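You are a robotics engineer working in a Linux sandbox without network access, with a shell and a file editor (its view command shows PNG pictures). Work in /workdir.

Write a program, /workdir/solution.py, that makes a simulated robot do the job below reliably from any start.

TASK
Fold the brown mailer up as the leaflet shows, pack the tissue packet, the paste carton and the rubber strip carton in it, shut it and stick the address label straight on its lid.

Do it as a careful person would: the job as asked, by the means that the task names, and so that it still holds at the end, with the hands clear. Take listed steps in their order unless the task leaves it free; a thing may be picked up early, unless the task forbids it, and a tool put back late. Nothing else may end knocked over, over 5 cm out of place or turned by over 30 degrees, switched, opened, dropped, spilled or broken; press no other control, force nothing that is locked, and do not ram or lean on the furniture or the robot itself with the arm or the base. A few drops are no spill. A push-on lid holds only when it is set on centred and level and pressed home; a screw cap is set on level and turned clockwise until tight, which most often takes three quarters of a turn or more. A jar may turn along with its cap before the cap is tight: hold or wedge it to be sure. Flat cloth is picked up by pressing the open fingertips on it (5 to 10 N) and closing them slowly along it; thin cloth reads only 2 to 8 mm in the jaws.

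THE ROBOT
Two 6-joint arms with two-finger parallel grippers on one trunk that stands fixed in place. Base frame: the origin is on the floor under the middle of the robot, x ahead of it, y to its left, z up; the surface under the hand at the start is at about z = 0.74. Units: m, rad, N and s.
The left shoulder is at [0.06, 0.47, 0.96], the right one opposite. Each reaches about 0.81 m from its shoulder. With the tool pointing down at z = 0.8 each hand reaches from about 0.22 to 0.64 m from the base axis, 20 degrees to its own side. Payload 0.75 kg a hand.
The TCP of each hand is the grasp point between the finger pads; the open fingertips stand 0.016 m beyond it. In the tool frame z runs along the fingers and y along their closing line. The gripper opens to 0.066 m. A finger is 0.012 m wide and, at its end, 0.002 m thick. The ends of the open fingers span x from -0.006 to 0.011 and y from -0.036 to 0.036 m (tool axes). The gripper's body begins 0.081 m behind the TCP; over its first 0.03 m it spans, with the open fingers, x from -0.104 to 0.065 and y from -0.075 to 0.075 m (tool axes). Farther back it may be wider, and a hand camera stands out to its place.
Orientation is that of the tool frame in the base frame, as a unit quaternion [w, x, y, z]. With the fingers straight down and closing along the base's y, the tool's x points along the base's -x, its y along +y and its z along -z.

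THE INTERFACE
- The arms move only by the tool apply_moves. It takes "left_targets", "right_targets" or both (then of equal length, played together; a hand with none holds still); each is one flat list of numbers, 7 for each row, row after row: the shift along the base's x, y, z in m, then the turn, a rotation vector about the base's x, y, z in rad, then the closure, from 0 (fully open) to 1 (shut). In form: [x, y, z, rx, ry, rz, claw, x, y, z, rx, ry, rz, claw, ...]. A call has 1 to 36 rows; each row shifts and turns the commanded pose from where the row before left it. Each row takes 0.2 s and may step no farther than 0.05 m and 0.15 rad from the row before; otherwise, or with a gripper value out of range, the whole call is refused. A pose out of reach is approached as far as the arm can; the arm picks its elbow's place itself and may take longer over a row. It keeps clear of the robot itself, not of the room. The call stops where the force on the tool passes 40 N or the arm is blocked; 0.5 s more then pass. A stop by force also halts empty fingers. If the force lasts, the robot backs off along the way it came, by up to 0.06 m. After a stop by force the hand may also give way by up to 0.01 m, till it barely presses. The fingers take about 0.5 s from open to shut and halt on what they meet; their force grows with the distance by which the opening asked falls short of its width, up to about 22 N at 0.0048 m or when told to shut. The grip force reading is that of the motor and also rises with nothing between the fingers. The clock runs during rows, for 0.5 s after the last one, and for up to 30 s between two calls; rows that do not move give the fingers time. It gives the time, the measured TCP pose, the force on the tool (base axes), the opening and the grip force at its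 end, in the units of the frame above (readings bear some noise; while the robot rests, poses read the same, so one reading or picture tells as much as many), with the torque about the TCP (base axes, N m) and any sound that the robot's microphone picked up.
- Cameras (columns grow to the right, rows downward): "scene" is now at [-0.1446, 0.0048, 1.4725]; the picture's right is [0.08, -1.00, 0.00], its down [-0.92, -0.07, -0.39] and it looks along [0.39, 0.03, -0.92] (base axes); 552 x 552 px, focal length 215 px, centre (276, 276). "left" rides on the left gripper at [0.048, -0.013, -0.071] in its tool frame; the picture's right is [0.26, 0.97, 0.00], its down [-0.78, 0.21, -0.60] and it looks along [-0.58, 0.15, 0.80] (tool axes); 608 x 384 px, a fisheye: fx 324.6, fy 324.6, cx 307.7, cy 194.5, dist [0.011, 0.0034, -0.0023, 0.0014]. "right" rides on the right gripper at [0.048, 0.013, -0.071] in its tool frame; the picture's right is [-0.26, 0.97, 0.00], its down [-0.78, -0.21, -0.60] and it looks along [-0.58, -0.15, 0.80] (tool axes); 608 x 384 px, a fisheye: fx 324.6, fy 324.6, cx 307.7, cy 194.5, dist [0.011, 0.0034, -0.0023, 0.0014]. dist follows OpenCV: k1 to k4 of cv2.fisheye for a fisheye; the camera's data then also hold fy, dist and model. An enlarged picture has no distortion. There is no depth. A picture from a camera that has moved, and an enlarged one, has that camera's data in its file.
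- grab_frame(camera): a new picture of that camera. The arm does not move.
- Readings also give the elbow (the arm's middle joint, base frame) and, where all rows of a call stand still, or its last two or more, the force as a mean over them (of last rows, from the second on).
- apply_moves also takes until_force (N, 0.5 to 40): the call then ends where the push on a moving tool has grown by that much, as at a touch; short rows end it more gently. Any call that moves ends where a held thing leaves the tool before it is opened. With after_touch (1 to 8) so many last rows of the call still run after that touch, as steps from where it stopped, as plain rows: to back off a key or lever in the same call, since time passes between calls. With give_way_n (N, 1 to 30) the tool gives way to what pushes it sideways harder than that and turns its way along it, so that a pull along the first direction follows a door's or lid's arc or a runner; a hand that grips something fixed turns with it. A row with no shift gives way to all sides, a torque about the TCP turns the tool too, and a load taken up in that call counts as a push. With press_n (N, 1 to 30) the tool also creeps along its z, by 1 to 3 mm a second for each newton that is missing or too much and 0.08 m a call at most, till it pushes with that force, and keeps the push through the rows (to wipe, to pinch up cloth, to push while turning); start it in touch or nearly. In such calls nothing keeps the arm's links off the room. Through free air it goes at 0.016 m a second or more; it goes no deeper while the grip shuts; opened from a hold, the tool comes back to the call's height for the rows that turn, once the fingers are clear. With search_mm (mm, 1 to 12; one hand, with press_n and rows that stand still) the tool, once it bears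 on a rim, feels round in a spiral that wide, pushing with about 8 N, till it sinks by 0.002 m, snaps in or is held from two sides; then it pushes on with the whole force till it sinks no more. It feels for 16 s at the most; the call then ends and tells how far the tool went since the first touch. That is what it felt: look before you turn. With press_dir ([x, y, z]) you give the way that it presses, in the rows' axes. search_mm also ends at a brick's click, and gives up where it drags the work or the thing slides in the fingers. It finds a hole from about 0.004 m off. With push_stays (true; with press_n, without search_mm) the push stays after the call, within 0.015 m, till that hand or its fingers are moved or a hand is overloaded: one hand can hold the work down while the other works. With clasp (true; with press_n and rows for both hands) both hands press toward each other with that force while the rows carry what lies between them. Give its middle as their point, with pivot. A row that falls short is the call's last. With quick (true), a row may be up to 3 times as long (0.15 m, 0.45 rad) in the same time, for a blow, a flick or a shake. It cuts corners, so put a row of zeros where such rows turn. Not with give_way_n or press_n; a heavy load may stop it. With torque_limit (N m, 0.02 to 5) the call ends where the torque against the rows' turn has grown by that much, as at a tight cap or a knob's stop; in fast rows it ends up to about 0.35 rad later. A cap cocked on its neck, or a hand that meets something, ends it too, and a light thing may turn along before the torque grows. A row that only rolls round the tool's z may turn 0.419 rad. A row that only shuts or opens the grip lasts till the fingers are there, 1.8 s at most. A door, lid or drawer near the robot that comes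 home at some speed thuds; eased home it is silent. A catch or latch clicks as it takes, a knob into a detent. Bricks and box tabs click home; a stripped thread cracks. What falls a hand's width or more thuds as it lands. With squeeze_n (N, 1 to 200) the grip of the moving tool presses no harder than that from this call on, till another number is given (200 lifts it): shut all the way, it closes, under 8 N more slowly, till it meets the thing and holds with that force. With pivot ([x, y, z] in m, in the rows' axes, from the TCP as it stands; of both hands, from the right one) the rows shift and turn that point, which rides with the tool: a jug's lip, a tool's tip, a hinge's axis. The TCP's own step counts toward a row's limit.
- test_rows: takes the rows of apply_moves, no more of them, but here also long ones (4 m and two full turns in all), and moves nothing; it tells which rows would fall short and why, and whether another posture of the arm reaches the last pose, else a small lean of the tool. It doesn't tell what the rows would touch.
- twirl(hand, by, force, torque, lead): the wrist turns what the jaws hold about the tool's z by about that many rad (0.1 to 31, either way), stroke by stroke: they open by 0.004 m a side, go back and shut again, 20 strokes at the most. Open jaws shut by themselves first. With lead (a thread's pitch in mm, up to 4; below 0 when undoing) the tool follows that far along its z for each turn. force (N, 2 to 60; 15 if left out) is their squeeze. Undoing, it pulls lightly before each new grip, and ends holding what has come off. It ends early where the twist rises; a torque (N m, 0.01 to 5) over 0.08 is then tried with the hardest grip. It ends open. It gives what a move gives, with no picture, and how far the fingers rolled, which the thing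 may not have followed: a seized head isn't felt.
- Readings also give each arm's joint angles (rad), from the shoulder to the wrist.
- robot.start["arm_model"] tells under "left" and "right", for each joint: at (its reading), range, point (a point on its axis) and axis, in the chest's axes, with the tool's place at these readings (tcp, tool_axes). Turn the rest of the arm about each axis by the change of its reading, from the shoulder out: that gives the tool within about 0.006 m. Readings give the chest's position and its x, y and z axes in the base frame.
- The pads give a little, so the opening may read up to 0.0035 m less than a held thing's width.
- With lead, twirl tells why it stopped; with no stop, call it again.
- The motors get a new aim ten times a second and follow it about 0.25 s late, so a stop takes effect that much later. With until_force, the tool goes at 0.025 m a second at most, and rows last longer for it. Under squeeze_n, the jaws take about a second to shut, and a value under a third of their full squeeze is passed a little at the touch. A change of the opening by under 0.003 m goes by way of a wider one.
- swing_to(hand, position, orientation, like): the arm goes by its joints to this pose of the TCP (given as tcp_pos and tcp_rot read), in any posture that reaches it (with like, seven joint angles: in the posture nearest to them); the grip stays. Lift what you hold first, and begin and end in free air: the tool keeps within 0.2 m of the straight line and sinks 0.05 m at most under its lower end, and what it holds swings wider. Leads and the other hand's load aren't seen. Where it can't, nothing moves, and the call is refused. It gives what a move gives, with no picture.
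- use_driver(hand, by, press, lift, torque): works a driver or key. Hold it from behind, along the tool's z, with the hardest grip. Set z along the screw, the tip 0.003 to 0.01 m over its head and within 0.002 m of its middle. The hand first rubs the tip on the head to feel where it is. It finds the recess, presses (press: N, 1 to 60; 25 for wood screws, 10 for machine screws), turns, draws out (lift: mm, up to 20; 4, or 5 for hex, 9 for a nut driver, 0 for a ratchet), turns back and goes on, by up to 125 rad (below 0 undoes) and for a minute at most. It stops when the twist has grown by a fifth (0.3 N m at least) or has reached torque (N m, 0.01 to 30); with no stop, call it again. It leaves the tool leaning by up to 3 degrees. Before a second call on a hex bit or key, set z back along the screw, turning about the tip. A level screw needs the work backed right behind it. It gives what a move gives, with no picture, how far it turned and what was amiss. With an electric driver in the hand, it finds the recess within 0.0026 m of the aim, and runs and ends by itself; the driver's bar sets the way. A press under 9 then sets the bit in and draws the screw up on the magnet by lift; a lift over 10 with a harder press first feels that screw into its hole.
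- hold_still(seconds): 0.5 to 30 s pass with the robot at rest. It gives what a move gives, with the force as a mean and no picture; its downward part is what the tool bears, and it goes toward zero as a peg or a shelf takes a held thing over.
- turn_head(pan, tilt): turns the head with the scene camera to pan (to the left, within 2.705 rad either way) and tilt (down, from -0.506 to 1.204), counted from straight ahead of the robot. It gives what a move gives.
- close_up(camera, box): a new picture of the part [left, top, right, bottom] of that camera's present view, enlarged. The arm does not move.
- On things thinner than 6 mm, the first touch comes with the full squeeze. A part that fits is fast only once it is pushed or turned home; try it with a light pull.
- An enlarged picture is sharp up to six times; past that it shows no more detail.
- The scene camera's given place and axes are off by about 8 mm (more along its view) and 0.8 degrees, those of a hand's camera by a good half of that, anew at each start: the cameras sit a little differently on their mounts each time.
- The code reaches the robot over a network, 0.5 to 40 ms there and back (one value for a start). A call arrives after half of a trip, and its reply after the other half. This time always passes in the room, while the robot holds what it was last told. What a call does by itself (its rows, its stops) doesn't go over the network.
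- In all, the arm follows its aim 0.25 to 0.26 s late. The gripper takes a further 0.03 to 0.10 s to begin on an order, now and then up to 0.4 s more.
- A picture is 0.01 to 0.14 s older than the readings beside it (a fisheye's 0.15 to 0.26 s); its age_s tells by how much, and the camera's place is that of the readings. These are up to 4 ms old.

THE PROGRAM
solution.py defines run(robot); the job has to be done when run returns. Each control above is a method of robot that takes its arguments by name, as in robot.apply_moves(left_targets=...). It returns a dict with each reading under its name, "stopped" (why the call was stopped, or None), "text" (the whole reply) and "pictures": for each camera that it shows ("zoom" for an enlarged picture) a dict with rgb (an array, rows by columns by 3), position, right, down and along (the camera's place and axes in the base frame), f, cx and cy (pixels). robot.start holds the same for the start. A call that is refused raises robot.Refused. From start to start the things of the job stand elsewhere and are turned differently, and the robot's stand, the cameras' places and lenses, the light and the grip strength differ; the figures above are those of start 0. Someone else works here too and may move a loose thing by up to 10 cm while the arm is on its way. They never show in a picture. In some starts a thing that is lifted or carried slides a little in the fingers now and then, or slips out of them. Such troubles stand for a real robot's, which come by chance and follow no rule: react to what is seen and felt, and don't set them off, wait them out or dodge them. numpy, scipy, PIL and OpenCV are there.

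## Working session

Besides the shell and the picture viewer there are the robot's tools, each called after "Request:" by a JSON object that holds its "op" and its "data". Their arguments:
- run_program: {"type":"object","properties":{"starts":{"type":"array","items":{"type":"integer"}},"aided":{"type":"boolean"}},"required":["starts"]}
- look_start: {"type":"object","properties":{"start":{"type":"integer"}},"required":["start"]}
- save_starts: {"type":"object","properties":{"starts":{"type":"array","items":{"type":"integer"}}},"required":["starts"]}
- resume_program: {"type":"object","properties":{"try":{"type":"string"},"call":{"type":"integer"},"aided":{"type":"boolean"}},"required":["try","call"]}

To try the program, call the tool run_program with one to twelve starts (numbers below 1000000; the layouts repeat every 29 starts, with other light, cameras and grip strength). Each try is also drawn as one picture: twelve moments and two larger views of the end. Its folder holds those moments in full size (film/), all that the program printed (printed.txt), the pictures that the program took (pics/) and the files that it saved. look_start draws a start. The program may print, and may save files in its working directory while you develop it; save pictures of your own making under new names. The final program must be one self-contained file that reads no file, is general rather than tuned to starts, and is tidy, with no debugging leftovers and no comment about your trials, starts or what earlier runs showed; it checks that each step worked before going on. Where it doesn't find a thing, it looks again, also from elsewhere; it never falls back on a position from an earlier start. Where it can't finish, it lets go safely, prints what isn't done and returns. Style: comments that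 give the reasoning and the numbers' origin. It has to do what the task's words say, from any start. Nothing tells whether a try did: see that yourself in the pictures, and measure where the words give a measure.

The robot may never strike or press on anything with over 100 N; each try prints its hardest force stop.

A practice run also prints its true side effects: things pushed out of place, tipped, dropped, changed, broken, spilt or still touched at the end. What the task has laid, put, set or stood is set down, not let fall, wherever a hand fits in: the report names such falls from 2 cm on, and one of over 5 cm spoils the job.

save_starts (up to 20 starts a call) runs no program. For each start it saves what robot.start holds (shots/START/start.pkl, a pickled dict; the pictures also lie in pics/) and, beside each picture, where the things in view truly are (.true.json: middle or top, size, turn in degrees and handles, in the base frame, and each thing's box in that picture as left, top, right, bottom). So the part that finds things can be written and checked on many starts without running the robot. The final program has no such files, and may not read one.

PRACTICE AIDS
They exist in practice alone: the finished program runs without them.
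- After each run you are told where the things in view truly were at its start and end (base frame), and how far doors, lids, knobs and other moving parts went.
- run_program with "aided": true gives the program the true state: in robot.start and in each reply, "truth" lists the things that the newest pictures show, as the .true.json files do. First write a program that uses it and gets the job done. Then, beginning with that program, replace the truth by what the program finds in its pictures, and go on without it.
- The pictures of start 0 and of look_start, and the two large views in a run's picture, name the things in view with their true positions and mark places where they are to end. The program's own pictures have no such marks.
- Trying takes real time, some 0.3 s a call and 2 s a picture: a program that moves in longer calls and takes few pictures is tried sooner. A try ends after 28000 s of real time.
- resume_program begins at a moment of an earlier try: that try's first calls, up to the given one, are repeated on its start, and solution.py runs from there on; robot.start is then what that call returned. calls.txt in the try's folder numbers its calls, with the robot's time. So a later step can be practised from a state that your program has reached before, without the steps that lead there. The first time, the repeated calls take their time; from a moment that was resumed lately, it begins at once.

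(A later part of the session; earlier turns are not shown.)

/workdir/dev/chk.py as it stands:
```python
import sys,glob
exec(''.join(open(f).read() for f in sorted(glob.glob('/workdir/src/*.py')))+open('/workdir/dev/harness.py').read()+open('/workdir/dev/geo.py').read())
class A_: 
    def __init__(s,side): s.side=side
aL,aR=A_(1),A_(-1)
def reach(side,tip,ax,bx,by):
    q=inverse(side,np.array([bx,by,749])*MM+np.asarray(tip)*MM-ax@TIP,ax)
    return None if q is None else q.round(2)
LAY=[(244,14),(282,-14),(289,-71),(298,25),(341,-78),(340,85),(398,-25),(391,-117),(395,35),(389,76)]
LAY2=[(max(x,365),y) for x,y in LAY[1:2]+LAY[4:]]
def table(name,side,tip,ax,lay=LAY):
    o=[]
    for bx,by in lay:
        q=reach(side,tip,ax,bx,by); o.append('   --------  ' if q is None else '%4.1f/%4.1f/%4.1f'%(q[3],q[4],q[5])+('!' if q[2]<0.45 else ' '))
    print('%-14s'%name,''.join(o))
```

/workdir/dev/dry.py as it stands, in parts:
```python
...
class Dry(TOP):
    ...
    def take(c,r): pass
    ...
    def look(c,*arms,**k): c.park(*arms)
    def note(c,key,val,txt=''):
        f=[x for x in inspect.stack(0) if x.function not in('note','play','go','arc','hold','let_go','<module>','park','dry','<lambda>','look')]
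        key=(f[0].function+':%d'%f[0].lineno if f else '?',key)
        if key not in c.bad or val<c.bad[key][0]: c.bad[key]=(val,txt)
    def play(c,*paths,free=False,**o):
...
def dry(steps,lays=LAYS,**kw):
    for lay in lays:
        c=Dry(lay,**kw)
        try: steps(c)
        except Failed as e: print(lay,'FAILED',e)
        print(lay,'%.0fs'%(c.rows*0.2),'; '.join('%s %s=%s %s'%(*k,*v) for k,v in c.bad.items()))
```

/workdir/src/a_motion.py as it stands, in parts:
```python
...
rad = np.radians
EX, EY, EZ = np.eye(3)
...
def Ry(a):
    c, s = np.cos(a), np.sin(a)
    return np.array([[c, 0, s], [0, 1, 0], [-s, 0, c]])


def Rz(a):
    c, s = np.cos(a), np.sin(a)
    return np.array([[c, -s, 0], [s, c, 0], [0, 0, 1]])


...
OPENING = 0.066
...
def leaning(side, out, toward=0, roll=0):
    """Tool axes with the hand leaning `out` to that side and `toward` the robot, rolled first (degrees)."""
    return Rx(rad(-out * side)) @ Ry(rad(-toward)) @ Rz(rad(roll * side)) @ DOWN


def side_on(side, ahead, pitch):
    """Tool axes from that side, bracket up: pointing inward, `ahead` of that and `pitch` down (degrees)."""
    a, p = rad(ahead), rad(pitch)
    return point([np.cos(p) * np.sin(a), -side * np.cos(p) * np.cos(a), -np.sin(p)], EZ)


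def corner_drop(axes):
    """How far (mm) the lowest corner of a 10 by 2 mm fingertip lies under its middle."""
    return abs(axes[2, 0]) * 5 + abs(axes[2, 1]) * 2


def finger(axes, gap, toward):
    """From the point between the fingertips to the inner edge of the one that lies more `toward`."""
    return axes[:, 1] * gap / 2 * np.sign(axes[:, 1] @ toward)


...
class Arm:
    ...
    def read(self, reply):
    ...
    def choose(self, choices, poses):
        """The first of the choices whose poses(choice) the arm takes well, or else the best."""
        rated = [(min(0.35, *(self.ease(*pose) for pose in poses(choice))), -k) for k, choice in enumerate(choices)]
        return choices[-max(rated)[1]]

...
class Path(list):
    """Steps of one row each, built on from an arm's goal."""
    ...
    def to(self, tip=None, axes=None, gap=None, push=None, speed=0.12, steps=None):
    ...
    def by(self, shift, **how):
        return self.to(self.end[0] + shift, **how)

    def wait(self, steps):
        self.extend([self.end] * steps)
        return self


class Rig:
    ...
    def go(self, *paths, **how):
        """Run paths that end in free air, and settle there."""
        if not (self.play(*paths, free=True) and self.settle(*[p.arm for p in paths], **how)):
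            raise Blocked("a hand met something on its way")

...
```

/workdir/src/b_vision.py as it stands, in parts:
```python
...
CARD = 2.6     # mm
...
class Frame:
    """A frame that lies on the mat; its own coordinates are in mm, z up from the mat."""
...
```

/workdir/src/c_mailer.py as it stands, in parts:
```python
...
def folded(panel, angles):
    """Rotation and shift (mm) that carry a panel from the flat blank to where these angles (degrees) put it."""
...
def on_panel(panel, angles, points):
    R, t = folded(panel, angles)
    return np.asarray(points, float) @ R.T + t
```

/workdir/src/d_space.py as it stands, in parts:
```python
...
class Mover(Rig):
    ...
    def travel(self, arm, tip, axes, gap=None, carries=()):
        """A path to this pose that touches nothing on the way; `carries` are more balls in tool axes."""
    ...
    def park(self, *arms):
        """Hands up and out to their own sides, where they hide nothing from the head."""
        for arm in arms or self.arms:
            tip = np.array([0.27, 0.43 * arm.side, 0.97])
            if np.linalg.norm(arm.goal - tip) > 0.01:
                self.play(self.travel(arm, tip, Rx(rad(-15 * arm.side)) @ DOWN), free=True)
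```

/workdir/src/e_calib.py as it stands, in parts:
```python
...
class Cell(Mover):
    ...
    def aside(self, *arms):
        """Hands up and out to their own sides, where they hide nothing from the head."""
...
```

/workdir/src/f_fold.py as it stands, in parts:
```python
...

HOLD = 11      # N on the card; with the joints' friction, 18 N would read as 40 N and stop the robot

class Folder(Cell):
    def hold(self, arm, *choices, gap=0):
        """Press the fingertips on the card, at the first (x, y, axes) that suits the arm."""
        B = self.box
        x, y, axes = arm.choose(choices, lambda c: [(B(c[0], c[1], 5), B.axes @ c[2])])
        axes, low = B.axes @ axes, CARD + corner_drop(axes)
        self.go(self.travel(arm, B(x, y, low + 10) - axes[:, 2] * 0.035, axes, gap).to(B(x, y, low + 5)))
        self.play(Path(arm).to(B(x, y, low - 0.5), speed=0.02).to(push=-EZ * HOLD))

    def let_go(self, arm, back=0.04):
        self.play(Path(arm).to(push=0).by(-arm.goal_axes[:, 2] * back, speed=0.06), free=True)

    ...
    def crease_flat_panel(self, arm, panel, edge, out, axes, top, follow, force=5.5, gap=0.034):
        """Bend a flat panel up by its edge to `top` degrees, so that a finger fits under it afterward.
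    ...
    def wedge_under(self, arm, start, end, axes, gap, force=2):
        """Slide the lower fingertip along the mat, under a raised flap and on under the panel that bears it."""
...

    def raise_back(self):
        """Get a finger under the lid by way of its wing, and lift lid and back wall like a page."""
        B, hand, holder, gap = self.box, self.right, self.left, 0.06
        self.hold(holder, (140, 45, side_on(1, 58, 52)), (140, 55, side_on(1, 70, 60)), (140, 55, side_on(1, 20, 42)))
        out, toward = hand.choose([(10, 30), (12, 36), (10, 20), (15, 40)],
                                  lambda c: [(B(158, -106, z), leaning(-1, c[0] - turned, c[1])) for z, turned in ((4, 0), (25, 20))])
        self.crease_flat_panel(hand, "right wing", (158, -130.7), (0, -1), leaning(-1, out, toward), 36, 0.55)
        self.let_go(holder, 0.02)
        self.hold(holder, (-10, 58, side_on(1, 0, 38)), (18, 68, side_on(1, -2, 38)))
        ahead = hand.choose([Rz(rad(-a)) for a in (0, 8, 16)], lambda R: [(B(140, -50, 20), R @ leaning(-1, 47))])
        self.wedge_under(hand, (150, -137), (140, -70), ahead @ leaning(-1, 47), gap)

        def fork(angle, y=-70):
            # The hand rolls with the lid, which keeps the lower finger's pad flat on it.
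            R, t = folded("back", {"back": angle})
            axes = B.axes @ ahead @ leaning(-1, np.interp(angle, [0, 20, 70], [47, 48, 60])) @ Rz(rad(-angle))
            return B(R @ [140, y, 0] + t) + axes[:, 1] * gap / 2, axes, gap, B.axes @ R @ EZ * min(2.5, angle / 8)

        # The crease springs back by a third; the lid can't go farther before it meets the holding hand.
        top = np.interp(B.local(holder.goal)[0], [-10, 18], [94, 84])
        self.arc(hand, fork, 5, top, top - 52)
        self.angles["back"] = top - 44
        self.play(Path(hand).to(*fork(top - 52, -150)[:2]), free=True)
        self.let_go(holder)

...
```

Request:
{"op": "run_program", "data": {"starts": [13,7,27,14], "aided": true}}

```text
start 13: the program ran to its end; ended at 172 s after 82 calls; force stops 0; side effects: none; picture: runs/053_start13/film.png
truly, at the start (base frame, m): brown mailer middle [0.341, -0.026, 0.75], turned -90.0 degrees; tissue packet middle [0.413, 0.273, 0.757], turned 120.0 degrees; brown mailer inside top [0.345, -0.026, 0.752], turned -90.0 degrees; paste carton middle [0.302, 0.379, 0.758], turned -155.0 degrees; rubber strip carton middle [0.531, 0.151, 0.757], turned -98.0 degrees; address label middle [0.411, -0.346, 0.824], turned -90.0 degrees; brown mailer right outer wall middle [0.34, -0.148, 0.75], turned to 0.0 degrees (shut 90.0, open 0.0); brown mailer right back ear middle [0.415, -0.137, 0.75], turned to 0.0 degrees (shut 90.0, open 0.0); brown mailer right wall top middle [0.339, -0.181, 0.75], turned to -0.0 degrees (shut 90.0, open 0.0); brown mailer right front ear middle [0.265, -0.136, 0.75], turned to -0.0 degrees (shut 90.0, open 0.0); brown mailer back wall middle [0.417, -0.026, 0.75], turned to -0.0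 degrees (shut 90.0, open 0.0); brown mailer front wall middle [0.264, -0.025, 0.75], turned to 0.0 degrees (shut 90.0, open 0.0); packing board middle [0.413, -0.026, 0.744], turned -90.0 degrees; brown mailer right inner wall middle [0.339, -0.212, 0.75], turned to -0.0 degrees (shut 90.0, open 0.0); brown mailer left inner wall middle [0.342, 0.16, 0.75], turned to -0.0 degrees (shut 90.0, open 0.0); brown mailer left wall top middle [0.342, 0.129, 0.75], turned to -0.0 degrees (shut 90.0, open 0.0)
truly, at the end (base frame, m): brown mailer middle [0.372, -0.023, 0.75], turned -93.0 degrees; tissue packet middle [0.413, 0.273, 0.757], turned 120.0 degrees; brown mailer inside top [0.376, -0.024, 0.752], turned -93.0 degrees; paste carton middle [0.302, 0.379, 0.758], turned -155.0 degrees; rubber strip carton middle [0.531, 0.151, 0.757], turned -98.0 degrees; address label middle [0.411, -0.346, 0.824], turned -90.0 degrees; brown mailer front wall middle [0.296, -0.019, 0.751], turned to 0.1 degrees (shut 90.0, open 0.0); brown mailer right front ear middle [0.292, -0.13, 0.751], turned to 0.0 degrees (shut 90.0, open 0.0); brown mailer right outer wall middle [0.366, -0.146, 0.751], turned to 0.4 degrees (shut 90.0, open 0.0); packing board middle [0.413, -0.026, 0.744], turned -90.0 degrees; brown mailer right wall top middle [0.364, -0.178, 0.751], turned to -0.0 degrees (shut 90.0, open 0.0); brown mailer left front ear middle [0.303, 0.091, 0.751], turned to 0.1 degrees (shut 90.0, open 0.0); brown mailer back wall middle [0.443, -0.027, 0.768], turned to 37.3 degrees (shut 90.0, open 0.0); brown mailer right inner wall middle [0.362, -0.21, 0.751], turned to -0.0 degrees (shut 90.0, open 0.0); brown mailer right back ear middle [0.436, -0.138, 0.767], turned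 to 0.1 degrees (shut 90.0, open 0.0); brown mailer left outer wall middle [0.379, 0.099, 0.751], turned to 0.3 degrees (shut 90.0, open 0.0)
truly, parts that move: brown mailer right outer wall turns from 90 (shut) to 0 (open) degrees: 0 at the start, 0 to 0.4 on the way, 0.4 at the end; brown mailer right back ear turns from 90 (shut) to 0 (open) degrees: 0 at the start, 0 to 0.1 on the way, 0.1 at the end; brown mailer right wall top turns from 90 (shut) to 0 (open) degrees: -0 at the start, -0 to -0 on the way, -0 at the end; brown mailer right front ear turns from 90 (shut) to 0 (open) degrees: -0 at the start, -0 to -0 on the way, 0 at the end; brown mailer back wall turns from 90 (shut) to 0 (open) degrees: -0 at the start, -0 to 93.3 on the way, 37.3 at the end; brown mailer front wall turns from 90 (shut) to 0 (open) degrees: 0 at the start, 0 to 0.1 on the way, 0.1 at the end; brown mailer right inner wall turns from 90 (shut) to 0 (open) degrees: -0 at the start, -0 to -0 on the way, -0 at the end; brown mailer left inner wall turns from 90 (shut) to 0 (open) degrees: -0 at the start, -0 to -0 on the way, -0 at the end
blank [344.1 -31.2 749. ] [0.341, -0.026]
CKPT cal call 35 t=50.4
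     l [140.6  48.3   4.8] F[  2.6  -3.9 -13.5] box[-3.2  5.1  2. ] yaw0 tilt0
     r [ 159.2 -119.9    4.5] F[-3.  -1.2 -1.5] box[-3.2  5.1  2. ] yaw0 tilt0
     r [ 160.2 -113.3    4.4] F[-1.2  2.9 -2.8] box[-3.2  5.1  2. ] yaw0 tilt0
     r [ 160.1 -112.8    4.6] F[-1.3  4.8 -2.8] box[-3.2  5.1  2. ] yaw0 tilt0
     r [ 161.  -112.1    6.3] F[-1.8  4.7 -0. ] rw=2 box[-3.2  5.1  2. ] yaw0 tilt0
     r [ 161.4 -112.     6.7] F[-1.8  4.7  0.3] rw=2 box[-3.2  5.1  2. ] yaw0 tilt0
     r [ 161.5 -111.2   11. ] F[-3.2  4.2  1.4] rw=9 box[-3.2  5.1  2. ] yaw0 tilt0
     r [ 162.2 -108.6   18.2] F[-1.2  5.1 -0.2] rw=20 box[-3.2  5.1  2. ] yaw0 tilt0
     r [ 162.3 -104.1   25.3] F[-4.3  2.7  1.1] rw=32 box[-3.2  5.1  2. ] yaw0 tilt0
     r [ 162.5 -102.4   27.5] F[-3.7  2.8  0.9] rw=36 box[-2.2  5.1  2. ] yaw0 tilt0
     r [ 160.9 -113.5   30.5] F[-1.   0.1  0.8] rw=15 box[-2.2  5.1  2. ] yaw0 tilt0
    route left 3 0.0s
     l [-10.3  58.2   5.9] F[-1.   1.8 -9.3] rw=15 box[-2.2  5.1  1. ] yaw0 tilt0
    route right 3 0.0s
     r [ 150.1 -117.    22.3] F[-1.9 -1.4 -2.5] rw=15 box[-2.2  5.1  1. ] yaw0 tilt0
     r [139.4 -49.7  22.9] F[-0.6  3.8 -2.1] B=7 Lid=1 rw=38 box[-2.2  5.1  1. ] yaw0 tilt0
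     r [ 13.1 -72.8  91. ] F[-5.8 -2.8  3. ] B=93 Lid=4 rw=18 box[-3.2  5.1  1. ] yaw0 tilt0
     r [ 98.6 -58.5  81.4] F[-2.7 -1.4  1.6] B=49 Lid=1 lw=-15 rw=18 box[-3.2  5.1  1. ] yaw0 tilt0
back1 rw=18 B=49 Lid=1 lw=-2 [-3.2  5.1  1. ] yaw0 tilt0
CKPT back1 call 74 t=150.3
    route right 3 0.0s
     r [14.3 -0.6  7.1] F[ 2.   1.6 -3.1] B=49 Lid=1 box[-3.2  5.1  1. ] yaw0 tilt0
     r [75.4  0.6  8.3] F[ 3.6  1.  -3.7] B=26 lw=-2 rw=18 box[28.8  8.7  3. ] yaw-3 tilt2
pushed rw=18 B=37 lw=-2 [27.8  8.7  1. ] yaw-3 tilt0
CKPT pushed call 81 t=168.2
   TEXT 82 right hand out of reach, approached as far as the arm can: row 18 (row 18: the arm would meet the robot's body; short by 0.008 m and 0.0 rad)

start 7: the program crashed; ended at 250 s after 113 calls; force stops 0; side effects: parcel flap is still touched; parcel left side is still touched; parcel right dust is still touched; parcel does not stay where it was left; picture: runs/053_start7/film.png
truly, at the start (base frame, m): brown mailer middle [0.282, -0.014, 0.75], turned -90.0 degrees; tissue packet middle [0.442, 0.23, 0.757], turned -15.0 degrees; brown mailer inside top [0.286, -0.014, 0.752], turned -90.0 degrees; paste carton middle [0.376, 0.364, 0.758], turned 138.0 degrees; rubber strip carton middle [0.34, 0.25, 0.757], turned 94.0 degrees; address label middle [0.353, -0.334, 0.824], turned -90.0 degrees; brown mailer right back ear middle [0.357, -0.125, 0.75], turned to 0.0 degrees (shut 90.0, open 0.0); brown mailer back wall middle [0.359, -0.014, 0.75], turned to -0.0 degrees (shut 90.0, open 0.0); brown mailer right outer wall middle [0.282, -0.136, 0.75], turned to 0.0 degrees (shut 90.0, open 0.0); packing board middle [0.354, -0.014, 0.744], turned -90.0 degrees; brown mailer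 right lid wing middle [0.433, -0.118, 0.75], turned to 0.0 degrees (shut 90.0, open 0.0); brown mailer lid middle [0.434, -0.015, 0.75], turned to -0.0 degrees (shut 90.0, open 0.0); brown mailer right wall top middle [0.281, -0.169, 0.75], turned to -0.0 degrees (shut 90.0, open 0.0); brown mailer right inner wall middle [0.281, -0.2, 0.75], turned to -0.0 degrees (shut 90.0, open 0.0); brown mailer right front ear middle [0.207, -0.124, 0.75], turned to -0.0 degrees (shut 90.0, open 0.0); brown mailer front wall middle [0.206, -0.014, 0.75], turned to 0.0 degrees (shut 90.0, open 0.0)
truly, at the end (base frame, m): brown mailer middle [0.382, -0.014, 0.756], turned -83.0 degrees; tissue packet middle [0.442, 0.231, 0.757], turned -15.0 degrees; brown mailer inside top [0.386, -0.013, 0.758], turned -83.0 degrees; paste carton middle [0.376, 0.364, 0.758], turned 138.0 degrees; rubber strip carton middle [0.34, 0.25, 0.757], turned 94.0 degrees; address label middle [0.353, -0.334, 0.824], turned -90.0 degrees; brown mailer left wall top middle [0.363, 0.14, 0.75], turned to 2.1 degrees (shut 90.0, open 0.0); brown mailer left outer wall middle [0.367, 0.107, 0.75], turned to 3.6 degrees (shut 90.0, open 0.0); brown mailer left inner wall middle [0.359, 0.171, 0.752], turned to -0.0 degrees (shut 90.0, open 0.0); brown mailer right lid wing middle [0.533, -0.096, 0.81], turned to 3.0 degrees (shut 90.0, open 0.0); brown mailer left back ear middle [0.439, 0.105, 0.762], turned to 1.4 degrees (shut 90.0, open 0.0); brown mailer left front ear middle [0.3, 0.088, 0.767], turned to 0.9 degrees (shut 90.0, open 0.0); brown mailer tuck flap middle [0.585, 0.016, 0.832], turned to 0.2 degrees (shut 90.0, open 0.0); brown mailer lid middle [0.521, 0.006, 0.802], turned to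 -2.3 degrees (shut 90.0, open 0.0); brown mailer right back ear middle [0.467, -0.114, 0.776], turned to 0.1 degrees (shut 90.0, open 0.0); brown mailer left lid wing middle [0.508, 0.108, 0.796], turned to 0.9 degrees (shut 90.0, open 0.0)
truly, parts that move: brown mailer right back ear turns from 90 (shut) to 0 (open) degrees: 0 at the start, 0 to 0.1 on the way, 0.1 at the end; brown mailer back wall turns from 90 (shut) to 0 (open) degrees: -0 at the start, -0 to 92.8 on the way, 38.1 at the end; brown mailer right outer wall turns from 90 (shut) to 0 (open) degrees: 0 at the start, 0 to 0.7 on the way, 0.5 at the end; brown mailer right lid wing turns from 90 (shut) to 0 (open) degrees: 0 at the start, 0 to 37.9 on the way, 3 at the end; brown mailer lid turns from 90 (shut) to 0 (open) degrees: -0 at the start, -2.3 to 4.1 on the way, -2.3 at the end; brown mailer right wall top turns from 90 (shut) to 0 (open) degrees: -0 at the start, -0 to -0 on the way, -0 at the end; brown mailer right inner wall turns from 90 (shut) to 0 (open) degrees: -0 at the start, -0 to -0 on the way, -0 at the end; brown mailer right front ear turns from 90 (shut) to 0 (open) degrees: -0 at the start, -0 to -0 on the way, 0 at the end
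.4 -2.4] B=7 Lid=1 rw=38 box[-0.8 -0.5  1. ] yaw0 tilt0
     r [ 15.5 -71.4  89.5] F[-6.7 -6.   4.5] B=92 Lid=4 lw=-11 rw=17 box[-1.8 -0.5  1. ] yaw0 tilt0
     r [ 98.8 -56.2  79.2] F[-1.8 -2.1  2.1] B=49 Lid=1 lw=-11 rw=17 box[-1.8 -0.5  1. ] yaw0 tilt0
back1 rw=17 B=49 Lid=1 lw=1 [-1.8 -0.5  1. ] yaw0 tilt0
CKPT back1 call 76 t=155.9
    route left 3 0.0s
     l [18.2  1.1  7. ] F[ 0.  -1.  -2.4] B=49 Lid=1 box[-1.8 -0.5  1. ] yaw0 tilt0
     l [135.3  -0.1   8.7] F[ 2.  -0.8 -3.2] B=28 lo=1 ro=1 lw=1 rw=17 box[86.2 -1.8  6. ] yaw2 tilt5
pushed rw=17 B=37 lo=1 lw=1 [86.2 -0.8  1. ] yaw2 tilt0
CKPT pushed call 84 t=176.6
     l [137.3 104.8  51. ] F[ 0.6 -0.3 -1.3] B=37 lw=1 box[87.2 -0.8 10. ] yaw2 tilt10
     r [-67.8 -47.6  16.5] F[0.3 0.5 0.9] B=37 lw=1 box[87.2 -0.8 10. ] yaw2 tilt10
     l [ 5.  54.8  5.6] F[  0.6  -0.7 -11.1] F=12 B=38 lo=1 box[88.2 -1.8  1. ] yaw3 tilt0
     r [-26.6 -48.2  61.7] F[3.9 0.9 1.7] F=76 B=38 lo=1 box[89.2 -1.8  1. ] yaw4 tilt0
     r [-60.  -46.1  38.9] F[ 0.3  0.5 -0.3] F=41 B=38 lo=1 box[90.2 -1.8  1. ] yaw4 tilt0
front rw=17 B=38 F=41 lo=1 lw=1 [90.2 -1.8  1. ] yaw4 tilt0
CKPT front call 104 t=229.2
     l [  1.  145.3   5.2] F[ -2.7   1.8 -10.1] F=41 B=38 lt=1 lw=1 box[90.2 -2.8  1. ] yaw4 tilt0
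     r [210.1 -66.2  86.7] F[-3.9  3.7 -3.4] F=41 B=38 Lid=-2 lfe=1 lbe=3 lo=6 lt=3 lw=1 rw=1 box[93.2 -0.8 14. ] yaw5 tilt7
     r [207.7 -65.8  78.6] F[-3.6  3.4 -3.1] Lid=-2 lfe=1 lbe=2 lo=5 lt=2 lw=1 rw=2 box[95.2 -0.8 10. ] yaw6 tilt5
     r [206.5 -64.1  75.5] F[-0.7  5.  -2.5] Lid=-2 lfe=1 lbe=2 lo=4 lt=2 lw=1 rw=3 box[96.2  0.2  9. ] yaw7 tilt4
     r [205.1 -63.1  76.3] F[ 0.7  5.8 -2.7] Lid=-2 lfe=1 lbe=1 lo=4 lt=2 lw=1 rw=3 box[97.2  0.2  7. ] yaw7 tilt4
Traceback (most recent call last):
  File "solution.py", line 1196, in run
    c.overfold_walls(); c.look(tag='walls'); show(c,'walls'); ckpt(c,'walls')
    ~~~~~~~~~~~~~~~~^^
  File "solution.py", line 1075, in overfold_walls
    self.go(self.travel(hand, *peg(rest - 9, 0.05)[:3]).to(peg(rest - 9)[0]), within=0.004)
    ~~~~~~~^^^^^^^^^^^^^^^^^^^^^^^^^^^^^^^^^^^^^^^^^^^^^^^^^^^^^^^^^^^^^^^^^^^^^^^^^^^^^^^^
  File "solution.py", line 369, in go
    raise Blocked("a hand met something on its way")
<run_path>.Blocked: a hand met something on its way

start 27: the program crashed; ended at 208 s after 97 calls; force stops 0; side effects: parcel left side is still touched; picture: runs/053_start27/film.png
truly, at the start (base frame, m): brown mailer middle [0.389, 0.076, 0.75], turned -90.0 degrees; tissue packet middle [0.604, 0.388, 0.757], turned 16.0 degrees; brown mailer inside top [0.393, 0.076, 0.752], turned -90.0 degrees; paste carton middle [0.347, 0.349, 0.758], turned 10.0 degrees; rubber strip carton middle [0.355, 0.432, 0.757], turned 22.0 degrees; address label middle [0.464, -0.243, 0.824], turned -90.0 degrees; brown mailer right front ear middle [0.315, -0.035, 0.75], turned to -0.0 degrees (shut 90.0, open 0.0); brown mailer right outer wall middle [0.39, -0.046, 0.75], turned to 0.0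 degrees (shut 90.0, open 0.0); brown mailer right wall top middle [0.391, -0.079, 0.75], turned to -0.0 degrees (shut 90.0, open 0.0); brown mailer right inner wall middle [0.391, -0.11, 0.75], turned to -0.0 degrees (shut 90.0, open 0.0); brown mailer right back ear middle [0.465, -0.034, 0.75], turned to 0.0 degrees (shut 90.0, open 0.0); brown mailer front wall middle [0.313, 0.076, 0.75], turned to 0.0 degrees (shut 90.0, open 0.0); brown mailer left inner wall middle [0.388, 0.263, 0.75], turned to -0.0 degrees (shut 90.0, open 0.0); brown mailer back wall middle [0.466, 0.077, 0.75], turned to -0.0 degrees (shut 90.0, open 0.0); packing board middle [0.461, 0.077, 0.744], turned -90.0 degrees; brown mailer left wall top middle [0.388, 0.231, 0.75], turned to -0.0 degrees (shut 90.0, open 0.0)
truly, at the end (base frame, m): brown mailer middle [0.409, 0.08, 0.75], turned -78.0 degrees; tissue packet middle [0.604, 0.388, 0.757], turned 16.0 degrees; brown mailer inside top [0.413, 0.08, 0.752], turned -78.0 degrees; paste carton middle [0.347, 0.349, 0.758], turned 10.0 degrees; rubber strip carton middle [0.355, 0.432, 0.757], turned 22.0 degrees; address label middle [0.464, -0.243, 0.824], turned -90.0 degrees; brown mailer left wall top middle [0.376, 0.231, 0.75], turned to 1.2 degrees (shut 90.0, open 0.0); brown mailer left outer wall middle [0.383, 0.199, 0.75], turned to -0.2 degrees (shut 90.0, open 0.0); brown mailer left inner wall middle [0.369, 0.262, 0.751], turned to -0.0 degrees (shut 90.0, open 0.0); brown mailer left front ear middle [0.312, 0.172, 0.751], turned to 0.0 degrees (shut 90.0, open 0.0); brown mailer left back ear middle [0.459, 0.203, 0.751], turned to 0.3 degrees (shut 90.0, open 0.0); brown mailer left lid wing middle [0.535,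 0.212, 0.75], turned to 0.0 degrees (shut 90.0, open 0.0); brown mailer front wall middle [0.334, 0.064, 0.75], turned to 0.0 degrees (shut 90.0, open 0.0); brown mailer back wall middle [0.484, 0.096, 0.75], turned to -0.0 degrees (shut 90.0, open 0.0); packing board middle [0.461, 0.077, 0.744], turned -90.0 degrees; brown mailer lid middle [0.557, 0.111, 0.75], turned to 0.0 degrees (shut 90.0, open 0.0)
truly, parts that move: brown mailer right front ear turns from 90 (shut) to 0 (open) degrees: -0 at the start, -0 to 0.1 on the way, 0.1 at the end; brown mailer right outer wall turns from 90 (shut) to 0 (open) degrees: 0 at the start, 0 to 0.1 on the way, 0.1 at the end; brown mailer right wall top turns from 90 (shut) to 0 (open) degrees: -0 at the start, -0 to -0 on the way, -0 at the end; brown mailer right inner wall turns from 90 (shut) to 0 (open) degrees: -0 at the start, -0 to -0 on the way, -0 at the end; brown mailer right back ear turns from 90 (shut) to 0 (open) degrees: 0 at the start, 0 to 0 on the way, 0 at the end; brown mailer front wall turns from 90 (shut) to 0 (open) degrees: 0 at the start, 0 to 0.1 on the way, 0 at the end; brown mailer left inner wall turns from 90 (shut) to 0 (open) degrees: -0 at the start, -0 to -0 on the way, -0 at the end; brown mailer back wall turns from 90 (shut) to 0 (open) degrees: -0 at the start, -0 to -0 on the way, -0 at the end
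0 tilt0
    route right 3 0.0s
     r [ 159.6 -119.5    8.4] F[-1.5 -1.4 -1.7] box[-9.9  4.5  2. ] yaw1 tilt0
     r [ 158.8 -113.4    8.2] F[ 1.   4.5 -4.8] box[-9.9  4.5  2. ] yaw1 tilt0
     r [ 156.7 -112.8    8.1] F[-2.4  3.2 -1.8] box[-9.9  4.5  2. ] yaw1 tilt0
     r [ 156.9 -112.2    9.7] F[-2.4  3.6  0.3] rw=2 box[-9.9  4.5  2. ] yaw1 tilt0
     r [ 158.1 -111.5   12. ] F[-0.8  4.9 -0.5] rw=4 box[-8.9  4.5  2. ] yaw1 tilt0
     r [ 158.1 -111.    17.3] F[-3.2  3.4  1.1] rw=12 box[-8.9  4.5  2. ] yaw1 tilt0
     r [149.  -94.6  26.4] F[ 1.2  0.9 -0.1] box[-8.9  4.5  2. ] yaw1 tilt0
     r [ 155.6 -121.1   24.7] F[0.8 0.  0.5] box[-8.9  4.5  2. ] yaw1 tilt0
    route left 3 0.0s
     l [-9.7 58.   6.4] F[-1.4  1.7 -9.3] box[-8.9  4.5  1. ] yaw1 tilt0
    route right 3 0.0s
     r [ 156.9 -118.8   21.4] F[ 0.4  1.1 -3.6] box[-8.9  4.5  1. ] yaw1 tilt0
     r [145.3 -52.2  22.1] F[ 5.1 11.1 -5.4] rw=1 box[ 4.2 11.4  1. ] yaw10 tilt0
     r [  8.7 -60.5  90.9] F[-3.2 -3.6  0.8] box[ 4.2 11.4  1. ] yaw10 tilt0
     r [102.1 -53.4  79.1] F[ 2.7  4.5 -0.1] rw=2 box[ 4.2 11.4  1. ] yaw10 tilt0
back1 rw=2 [ 4.2 11.4  1. ] yaw10 tilt0
CKPT back1 call 70 t=141.6
CKPT pushed call 71 t=142.6
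     l [159.2  98.9   6.7] F[-0.4 -0.2 -6. ] box[ 4.2 11.4  2. ] yaw10 tilt0
     r [-72.7 -41.7  14.9] F[ 3.3  1.3 -1.5] box[ 5.1 10.4  2. ] yaw11 tilt0
     l [ 4.9 53.7  6.5] F[-3.6  4.9 -7.9] box[10.1  8.4  1. ] yaw12 tilt0
     r [-20.5 -50.7  61.1] F[0.6 0.9 1. ] box[10.1  8.4  1. ] yaw12 tilt0
     r [-61.3 -44.8  35.2] F[0.5 0.1 0.4] box[10.1  8.4  1. ] yaw12 tilt0
front rw=2 [10.1  8.4  2. ] yaw12 tilt0
CKPT front call 92 t=197.4
     l [ -2.1 144.    5.8] F[  1.5  -0.6 -12.4] lt=1 box[10.1  8.4  1. ] yaw12 tilt0
Traceback (most recent call last):
  File "solution.py", line 1196, in run
    c.overfold_walls(); c.look(tag='walls'); show(c,'walls'); ckpt(c,'walls')
    ~~~~~~~~~~~~~~~~^^
  File "solution.py", line 1075, in overfold_walls
    self.go(self.travel(hand, *peg(rest - 9, 0.05)[:3]).to(peg(rest - 9)[0]), within=0.004)
            ~~~~~~~~~~~^^^^^^^^^^^^^^^^^^^^^^^^^^^^^^^^
  File "solution.py", line 718, in travel
    raise Failed(f"the {arm.name} hand can't reach {np.round(tip, 3)}")
<run_path>.Failed: the right hand can't reach [0.6 0.  0.7]

start 14: the program crashed; ended at 219 s after 101 calls; force stops 0; side effects: parcel left side is still touched; parcel left roll is still touched; parcel flap is still touched; parcel right dust is still touched; picture: runs/053_start14/film.png
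truly, at the start (base frame, m): brown mailer middle [0.391, -0.117, 0.75], turned -90.0 degrees; tissue packet middle [0.559, 0.278, 0.757], turned 71.0 degrees; brown mailer inside top [0.395, -0.117, 0.752], turned -90.0 degrees; paste carton middle [0.428, 0.303, 0.758], turned -174.0 degrees; rubber strip carton middle [0.442, 0.24, 0.757], turned 36.0 degrees; address label middle [0.461, -0.437, 0.824], turned -90.0 degrees; brown mailer front wall middle [0.314, -0.116, 0.75], turned to 0.0 degrees (shut 90.0, open 0.0); brown mailer right front ear middle [0.315, -0.227, 0.75], turned to -0.0 degrees (shut 90.0, open 0.0); brown mailer right outer wall middle [0.39, -0.239, 0.75], turned to 0.0 degrees (shut 90.0, open 0.0); brown mailer left front ear middle [0.316, -0.006, 0.75], turned to -0.0 degrees (shut 90.0, open 0.0); brown mailer left inner wall middle [0.392, 0.069, 0.75], turned to -0.0 degrees (shut 90.0, open 0.0); brown mailer back wall middle [0.467, -0.117, 0.75], turned to -0.0 degrees (shut 90.0, open 0.0); packing board middle [0.463, -0.117, 0.744], turned -90.0 degrees; brown mailer right wall top middle [0.39, -0.272, 0.75], turned to -0.0 degrees (shut 90.0, open 0.0); brown mailer left wall top middle [0.392, 0.038, 0.75], turned to -0.0 degrees (shut 90.0, open 0.0); brown mailer left outer wall middle [0.391, 0.006, 0.75], turned to 0.0 degrees (shut 90.0, open 0.0)
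truly, at the end (base frame, m): brown mailer middle [0.406, -0.116, 0.752], turned -83.0 degrees; tissue packet middle [0.559, 0.278, 0.757], turned 71.0 degrees; brown mailer inside top [0.41, -0.115, 0.753], turned -83.0 degrees; paste carton middle [0.428, 0.303, 0.758], turned -174.0 degrees; rubber strip carton middle [0.442, 0.24, 0.757], turned 36.0 degrees; address label middle [0.461, -0.437, 0.824], turned -90.0 degrees; brown mailer left wall top middle [0.387, 0.038, 0.75], turned to 0.2 degrees (shut 90.0, open 0.0); brown mailer left inner wall middle [0.383, 0.069, 0.751], turned to 0.2 degrees (shut 90.0, open 0.0); brown mailer left outer wall middle [0.391, 0.005, 0.75], turned to 0.9 degrees (shut 90.0, open 0.0); brown mailer right lid wing middle [0.54, -0.201, 0.826], turned to 10.5 degrees (shut 90.0, open 0.0); brown mailer left front ear middle [0.324, -0.015, 0.767], turned to 1.4 degrees (shut 90.0, open 0.0); brown mailer left back ear middle [0.46, 0.002, 0.769], turned to 0.3 degrees (shut 90.0, open 0.0); brown mailer tuck flap middle [0.582, -0.091, 0.869], turned to -0.1 degrees (shut 90.0, open 0.0); brown mailer lid middle [0.53, -0.099, 0.822], turned to 0.2 degrees (shut 90.0, open 0.0); brown mailer right back ear middle [0.488, -0.217, 0.772], turned to 0.1 degrees (shut 90.0, open 0.0); brown mailer left lid wing middle [0.517, 0.003, 0.82], turned to -0.5 degrees (shut 90.0, open 0.0)
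truly, parts that move: brown mailer front wall turns from 90 (shut) to 0 (open) degrees: 0 at the start, 0 to 72.1 on the way, 38.2 at the end; brown mailer right front ear turns from 90 (shut) to 0 (open) degrees: -0 at the start, -0 to -0 on the way, -0 at the end; brown mailer right outer wall turns from 90 (shut) to 0 (open) degrees: 0 at the start, 0 to 0 on the way, 0 at the end; brown mailer left front ear turns from 90 (shut) to 0 (open) degrees: -0 at the start, -0 to 1.4 on the way, 1.4 at the end; brown mailer left inner wall turns from 90 (shut) to 0 (open) degrees: -0 at the start, -0 to 0.2 on the way, 0.2 at the end; brown mailer back wall turns from 90 (shut) to 0 (open) degrees: -0 at the start, -0 to 93.1 on the way, 46.8 at the end; brown mailer right wall top turns from 90 (shut) to 0 (open) degrees: -0 at the start, -0 to -0 on the way, -0 at the end; brown mailer left wall top turns from 90 (shut) to 0 (open) degrees: -0 at the start, -0 to 0.2 on the way, 0.2 at the end
  25.4] F[-2.2  4.7 -0.8] rw=35 box[-4.2  1.   2. ] yaw1 tilt0
     r [ 162.  -110.1   29.9] F[-1.2  0.   0.6] rw=15 box[-4.2  1.   2. ] yaw1 tilt0
    route left 3 0.0s
     l [-9.4 60.1  2.8] F[-1.   0.6 -9.7] rw=15 box[-4.2  1.   1. ] yaw1 tilt0
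    route right 3 0.0s
     r [ 152.3 -117.5   22.4] F[-2.  -0.5 -3.3] rw=15 box[-4.2  1.   1. ] yaw1 tilt0
     r [142.4 -49.9  22.6] F[-0.6  4.3 -3.9] B=5 Lid=1 rw=37 box[-3.2  1.   1. ] yaw1 tilt0
     r [ 13.4 -71.5  88.2] F[-4.2 -1.3  1.5] B=93 Lid=4 lfe=1 lo=1 lw=-7 rw=18 box[-5.2  1.   1. ] yaw0 tilt0
     r [ 98.1 -55.8  78.9] F[-1.4 -1.5 -0.5] B=49 Lid=1 lfe=1 lo=1 lw=-6 rw=18 box[-5.2  1.   1. ] yaw0 tilt0
back1 rw=18 B=49 Lid=1 lfe=1 lo=1 [-5.2  1.   1. ] yaw0 tilt0
CKPT back1 call 71 t=143.6
CKPT pushed call 72 t=144.6
     l [124.3 103.8  67.8] F[-1.7  2.4  1.1] B=47 Lid=1 lo=1 box[-5.2  1.   7. ] yaw0 tilt6
     r [-68.7 -43.9  15.2] F[ 0.6 -0.2 -1. ] B=47 Lid=1 lo=1 box[-4.2  1.   7. ] yaw0 tilt6
     l [ 5.7 57.2  2.6] F[ -1.4   1.5 -10.3] F=13 B=47 lfe=1 lo=1 box[-3.1  0.   1. ] yaw1 tilt0
     r [-27.8 -46.4  59.2] F[3.9 0.6 0.8] F=71 B=47 lfe=1 lo=1 box[ 0.9 -0.9  1. ] yaw3 tilt0
     r [-60.1 -44.6  36.5] F[0.5 0.1 0.1] F=38 B=47 lfe=1 lo=1 box[ 1.9 -0.8  1. ] yaw4 tilt0
front rw=18 B=47 F=38 Lid=1 lfe=1 lo=1 [ 1.9 -0.8  1. ] yaw4 tilt0
CKPT front call 93 t=199.8
     l [ -0.3 145.4   3.2] F[  0.2  -0.7 -10.3] F=38 B=47 Lid=1 lfe=1 box[ 2.9 -1.8  2. ] yaw4 tilt0
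     r [188.3 -64.7  98.5] F[ 3.   7.6 -3.5] F=38 B=47 lfe=1 lo=2 rw=8 box[6.9 0.3 4. ] yaw6 tilt2
     r [190.8 -60.7  98.9] F[-3.8  1.5 -0.1] lfe=1 lo=1 rw=10 box[9.8 1.3 4. ] yaw7 tilt1
     r [190.1 -60.7  99.3] F[-4.   1.4 -2.1] lfe=1 lo=1 rw=10 box[9.8 2.3 3. ] yaw7 tilt1
Traceback (most recent call last):
  File "solution.py", line 1196, in run
    c.overfold_walls(); c.look(tag='walls'); show(c,'walls'); ckpt(c,'walls')
    ~~~~~~~~~~~~~~~~^^
  File "solution.py", line 1075, in overfold_walls
    self.go(self.travel(hand, *peg(rest - 9, 0.05)[:3]).to(peg(rest - 9)[0]), within=0.004)
    ~~~~~~~^^^^^^^^^^^^^^^^^^^^^^^^^^^^^^^^^^^^^^^^^^^^^^^^^^^^^^^^^^^^^^^^^^^^^^^^^^^^^^^^
  File "solution.py", line 369, in go
    raise Blocked("a hand met something on its way")
<run_path>.Blocked: a hand met something on its way
```

```bash
cd /workdir && cp -r src /tmp/src_ctx5 && python3 - <<'E'
s=open('src/f_fold.py').read()
i=s.index("    def raise_back(self):")
new='''    def roles(self):
        """Side, working hand and holding hand: the arm nearer to the mailer does the folding."""
        return (1, self.left, self.right) if self.blank.origin[1] > 0.01 else (-1, self.right, self.left)

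    def sweep(self, arm, pose, start, end, step=2.5, loaded=True):
        """Move along pose(angle), which gives tip, axes, gap and push."""
        path = Path(arm)
        for angle in np.linspace(start, end, int(abs(end - start) / step) + 2):
            tip, axes, gap, push = pose(angle)
            path.to(tip, axes, gap, push * loaded, steps=1)
        return self.play(path)

    def dwell(self, seconds):
        """A crease goes on setting for some seconds."""
        self.take(self.robot.hold_still(seconds=seconds))

    def crease_wing(self):
        s, hand, holder = self.roles()
        B = self.box
        self.hold(holder, *[(140, -s * y, side_on(-s, ahead, pitch)) for y, ahead, pitch in ((45, 58, 52), (55, 70, 60), (55, 20, 42))])
        out, toward = hand.choose([(10, 30), (12, 36), (10, 20), (15, 40)],
                                  lambda c: [(B(158, 106 * s, z), leaning(s, c[0] - turned, c[1])) for z, turned in ((4, 0), (25, 20))])
        self.crease_flat_panel(hand, hand.name + " wing", (158, 130.7 * s), (0, s), leaning(s, out, toward), 36, 0.55)
        self.let_go(holder, 0.02)

    def hold_floor(self):
        s, _, holder = self.roles()
        self.hold(holder, *[(x, -s * y, side_on(-s, ahead, pitch)) for pitch in (38, 46) for x, y, ahead in ((-10, 58, 0), (18, 68, -2))])

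    def raise_back(self):
        """Get a finger under the lid by way of its wing, and turn lid and back wall over like a page."""
        s, hand, holder = self.roles()
        self.hold_floor()
        ahead = hand.choose([0, 8, 16], lambda a: [(self.box(140, 50 * s, 20), Rz(rad(a * s)) @ leaning(s, 47))])

        def fork(angle, gap=0.06, y=68):
            # The hand rolls with the lid, which keeps the lower finger's pad flat on it.
            B, (R, t) = self.box, folded("back", {"back": angle})
            axes = B.axes @ Rz(rad(np.interp(angle, [40, 80], [ahead, 0]) * s)) @ leaning(s, np.interp(angle, [20, 70], [47, 55]))
            axes = axes @ Rz(rad(angle * s))
            x = np.interp(angle, [20, 80], [140, 148])
            return B(R @ [x, y * s, 0] + t) - finger(axes, gap, -R @ EZ), axes, gap, B.axes @ R @ EZ * min(2.5, angle / 8)

        def pinch(angle):
            # Past upright the hand also presses the crease on the mat, so that it needs no holding hand.
            B, (R, t) = self.box, folded("back", {"back": angle})
            axes = B.axes @ Ry(rad(90 - angle)) @ leaning(s, 55) @ Rz(rad(90 * s))
            return B(R @ [148, 68 * s, CARD / 2] + t), axes, 0, B.axes @ R @ [-np.interp(angle, [100, 135], [9, 4]), 0, 2.5]

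        self.wedge_under(hand, (150, 137 * s), (140, 68 * s), Rz(rad(ahead * s)) @ leaning(s, 47), 0.06)
        self.sweep(hand, fork, 5, 86)
        if self.box.origin[0] < WORK_X - 0.008:
            self.dwell(3)
            self.sweep(hand, fork, 86, 44, 6, loaded=False)
            self.angles["back"] = 44
            self.play(Path(hand).to(*fork(44, 0.003, 85)[:3], speed=0.06).to(gap=0).wait(2))
            self.let_go(holder)
            shift = EX * (WORK_X - self.box.origin[0])
            self.play(Path(hand).by(shift + EZ * 0.002, speed=0.05))
            self.box = Frame(*(self.box.origin + shift)[:2], self.box.yaw)
            self.play(Path(hand).to(*fork(42)[:3], speed=0.06))
            self.look(holder)
            self.hold_floor()
            self.sweep(hand, fork, 42, 86)
        self.play(Path(hand).to(*fork(86, 0.003), speed=0.06).to(*pinch(86)[:3]).wait(2).to(push=pinch(86)[3]))
        self.angles["back"] = 86
        self.let_go(holder, 0.03)
        self.park(holder)
        self.sweep(hand, pinch, 86, 146)
        self.dwell(10)
        self.sweep(hand, pinch, 146, 110, 4)
        self.sweep(hand, pinch, 110, 90, 4, loaded=False)
        self.angles["back"] = 90
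        self.play(Path(hand).to(gap=0.05).wait(2).by(-hand.goal_axes[:, 2] * 0.08), free=True)

    def under_front(self, angle, y, out):
        """The working hand's pose and push with one finger under the front wall, leaning `out` degrees aside."""
        B, s, gap = self.box, self.roles()[0], np.interp(angle, [90, 140], [OPENING, 0.025])
        axes = B.axes @ Ry(rad(-np.interp(angle, [60, 146], [24, 33]))) @ leaning(s, out, 0, -90)
        R, t = folded("front", {"front": angle})
        # At first the pad bears the wall's edge 10 mm from its tip; later the tip bears on the wall.
        tip = B(R @ [-93.6, y * s, -2] + t) if angle > 60 else B(R @ [-104.6, y * s, 0] + t + [5, 0, -9])
        way = B.axes @ (R @ EZ + EX * np.interp(angle, [20, 70], [0.8, 0]))
        return tip - finger(axes, gap, -EX), axes, gap, way * np.clip((angle - self.angles["front"]) / 5, 0, 3.5 + angle / 100)

    def rock_back(self, arm):
        """Tip the mailer back by 7 degrees with a finger on its lid; it weighs so little that it tips before it slides."""
        B, s = self.box, arm.side
        lid = on_panel("lid", self.angles, [165, 60 * s, CARD])
        axes = B.axes @ arm.choose([side_on(s, a, p) for a, p in ((45, 35), (35, 35), (60, 45))], lambda R: [(B(lid), R)])
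        self.go(self.travel(arm, B(lid - EX * 25), axes, 0).to(B(lid - EX * 8)), within=0.002)
        self.play(Path(arm).to(B(lid + EX * 12), speed=0.025))

    def raise_front(self):
        """Rock the blank back, slip a fingertip under the front edge, and bend the wall well past upright."""
        B, (s, hand, holder) = self.box, self.roles()
        self.angles["front"] = 0
        y, out = hand.choose([(0, 3), (0, 14), (10, 20), (25, 20)], lambda c: [self.under_front(f, *c)[:2] for f in (0, 90, 151)])
        pose = lambda angle: self.under_front(angle, y, out)
        axes = pose(0)[1]
        outer, low = finger(axes, OPENING, -EX), corner_drop(axes)
        self.go(self.travel(hand, B(-110, y * s, low + 25) - outer, axes, OPENING).to(B(-110, y * s, low + 1.5) - outer))
        self.rock_back(holder)
        self.play(Path(hand).to(B(-97.5, y * s, low + 1.5) - outer, speed=0.03))
        self.play(Path(holder).by(B.axes @ EX * -0.03, speed=0.03), free=True)
        self.hold(holder, *[(10, -s * 81, side_on(-s, -3, pitch)) for pitch in (35, 42)])
        self.sweep(hand, pose, 12, 151)
        self.dwell(10)
        self.sweep(hand, pose, 151, 80, 6, loaded=False)
        self.angles["front"] = 90
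        self.play(Path(hand).by(-axes[:, 2] * 0.04), free=True)
        self.let_go(holder)
'''
s=s[:i]+new
s=s.replace("HOLD = 11 ","WORK_X = 0.39  # nearer than this, the robot's own platform leaves no room for the hands before the mailer\nHOLD = 11 ")
open('src/f_fold.py','w').write(s)
E
cat > /tmp/p5.py <<'E'
exec(open('/workdir/dev/dry.py').read())
def steps(c):
    c.crease_wing(); c.raise_back(); c.look(); c.raise_front(); c.look()
dry(steps)
E
sed -i "s/'note','play','go','arc'/'note','play','go','arc','sweep'/" dev/dry.py
timeout 900 python3 /tmp/p5.py; cat src/*.py | grep -n "def crease_wing\|def raise_back\|def raise_front\|def rock_back"
```

```text
0 184s crease_flat_panel:956 l rail/rail=7 ; crease_flat_panel:964 l rail/rail=7 ; raise_back:1044 l REACH=-1 [ 9.2 68.  94.2]; raise_back:1046 l REACH=-1 [-35.8  68.   57.5]
7 190s crease_flat_panel:956 r rail/rail=7 ; crease_flat_panel:964 r rail/rail=7 ; raise_back:1044 r REACH=-1 [  9.2 -68.   94.2]; raise_back:1046 r REACH=-1 [-35.8 -68.   57.5]
17 177s raise_back:1044 r REACH=-1 [  9.2 -68.   94.2]; raise_back:1046 r REACH=-1 [-35.8 -68.   57.5]
18 181s raise_back:1044 l REACH=-1 [ 9.2 68.  94.2]; raise_back:1046 l REACH=-1 [-35.8  68.   57.5]
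1 177s raise_back:1044 r REACH=-1 [  9.2 -68.   94.2]; raise_back:1046 r REACH=-1 [-35.8 -68.   57.5]
10 181s raise_back:1044 l REACH=-1 [ 9.2 68.  94.2]; raise_back:1046 l REACH=-1 [-35.8  68.   57.5]
13 186s crease_flat_panel:956 r rail/rail=7 ; crease_flat_panel:964 r rail/rail=7 ; raise_back:1044 r REACH=-1 [  9.2 -68.   94.2]; raise_back:1046 r REACH=-1 [-35.8 -68.   57.5]
2 152s raise_back:1044 r REACH=-1 [  9.2 -68.   94.2]; raise_back:1046 r REACH=-1 [-35.8 -68.   57.5]
14 145s raise_back:1044 r ease=0.25 q[ 0.4  0.4  2.2  1.7  0.8 -2.9] x305; raise_back:1044 r REACH=-1 [  9.2 -68.   94.2]; raise_back:1046 r REACH=-1 [-35.8 -68.   57.5]; raise_back:1046 r ease=0.25 q[ 0.4  0.4  2.2  1.7  0.8 -2.9] x305; raise_back:1047 r ease=0.25 q[ 0.4  0.4  2.2  1.7  0.8 -2.9] x305
23 153s raise_back:1044 l REACH=-1 [ 9.2 68.  94.2]; raise_back:1046 l REACH=-1 [-35.8  68.   57.5]
27 150s raise_back:1044 l REACH=-1 [ 9.2 68.  94.2]; raise_back:1046 l REACH=-1 [-35.8  68.   57.5]
992:    def crease_wing(self):
1005:    def raise_back(self):
1061:    def rock_back(self, arm):
1069:    def raise_front(self):
```

```bash
cd /workdir && python3 - <<'E'
s=open('src/f_fold.py').read()
s=s.replace("Rz(rad(a * s)) @ leaning(s, 47))])","Rz(rad(a * s)) @ leaning(s, 47, 0, 180))])")
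s=s.replace("axes = axes @ Rz(rad(angle * s))","axes = axes @ Rz(rad(180 + angle * s))")
s=s.replace("leaning(s, 55) @ Rz(rad(90 * s))","leaning(s, 55) @ Rz(rad(-90 * s))")
s=s.replace("Rz(rad(ahead * s)) @ leaning(s, 47), 0.06)","Rz(rad(ahead * s)) @ leaning(s, 47, 0, 180), 0.06)")
open('src/f_fold.py','w').write(s)
E
timeout 900 python3 /tmp/p5.py
```

```text
0 188s crease_flat_panel:956 l rail/rail=7 ; crease_flat_panel:964 l rail/rail=7 ; raise_back:1044 l ease=0.25 q[-0.8  0.6  2.3 -2.9  1.   1. ] x230; raise_back:1046 l ease=0.25 q[-0.8  0.6  2.3 -2.9  1.   1. ] x230
7 191s crease_flat_panel:956 r rail/rail=7 ; crease_flat_panel:964 r rail/rail=7 ; raise_back:1044 r ease=0.25 q[ 0.8  0.6  2.3  2.9  1.  -1. ] x230; raise_back:1046 r ease=0.25 q[ 0.8  0.6  2.3  2.9  1.  -1. ] x230
17 180s 
18 185s 
1 179s 
10 185s 
13 189s crease_flat_panel:956 r rail/rail=7 ; crease_flat_panel:964 r rail/rail=7 
2 155s wedge_under:974 r ease=0.26 q[0.4 0.9 1.2 1.  0.9 2.9] x424; wedge_under:974 r REACH=-1 [143.3 -70.5  21.9]
14 148s 
23 156s wedge_under:974 l ease=0.25 q[-0.4  0.9  1.2 -1.1  0.9 -2.9] x418; wedge_under:974 l REACH=-1 [140.6  51.4  21.9]
27 154s 
```

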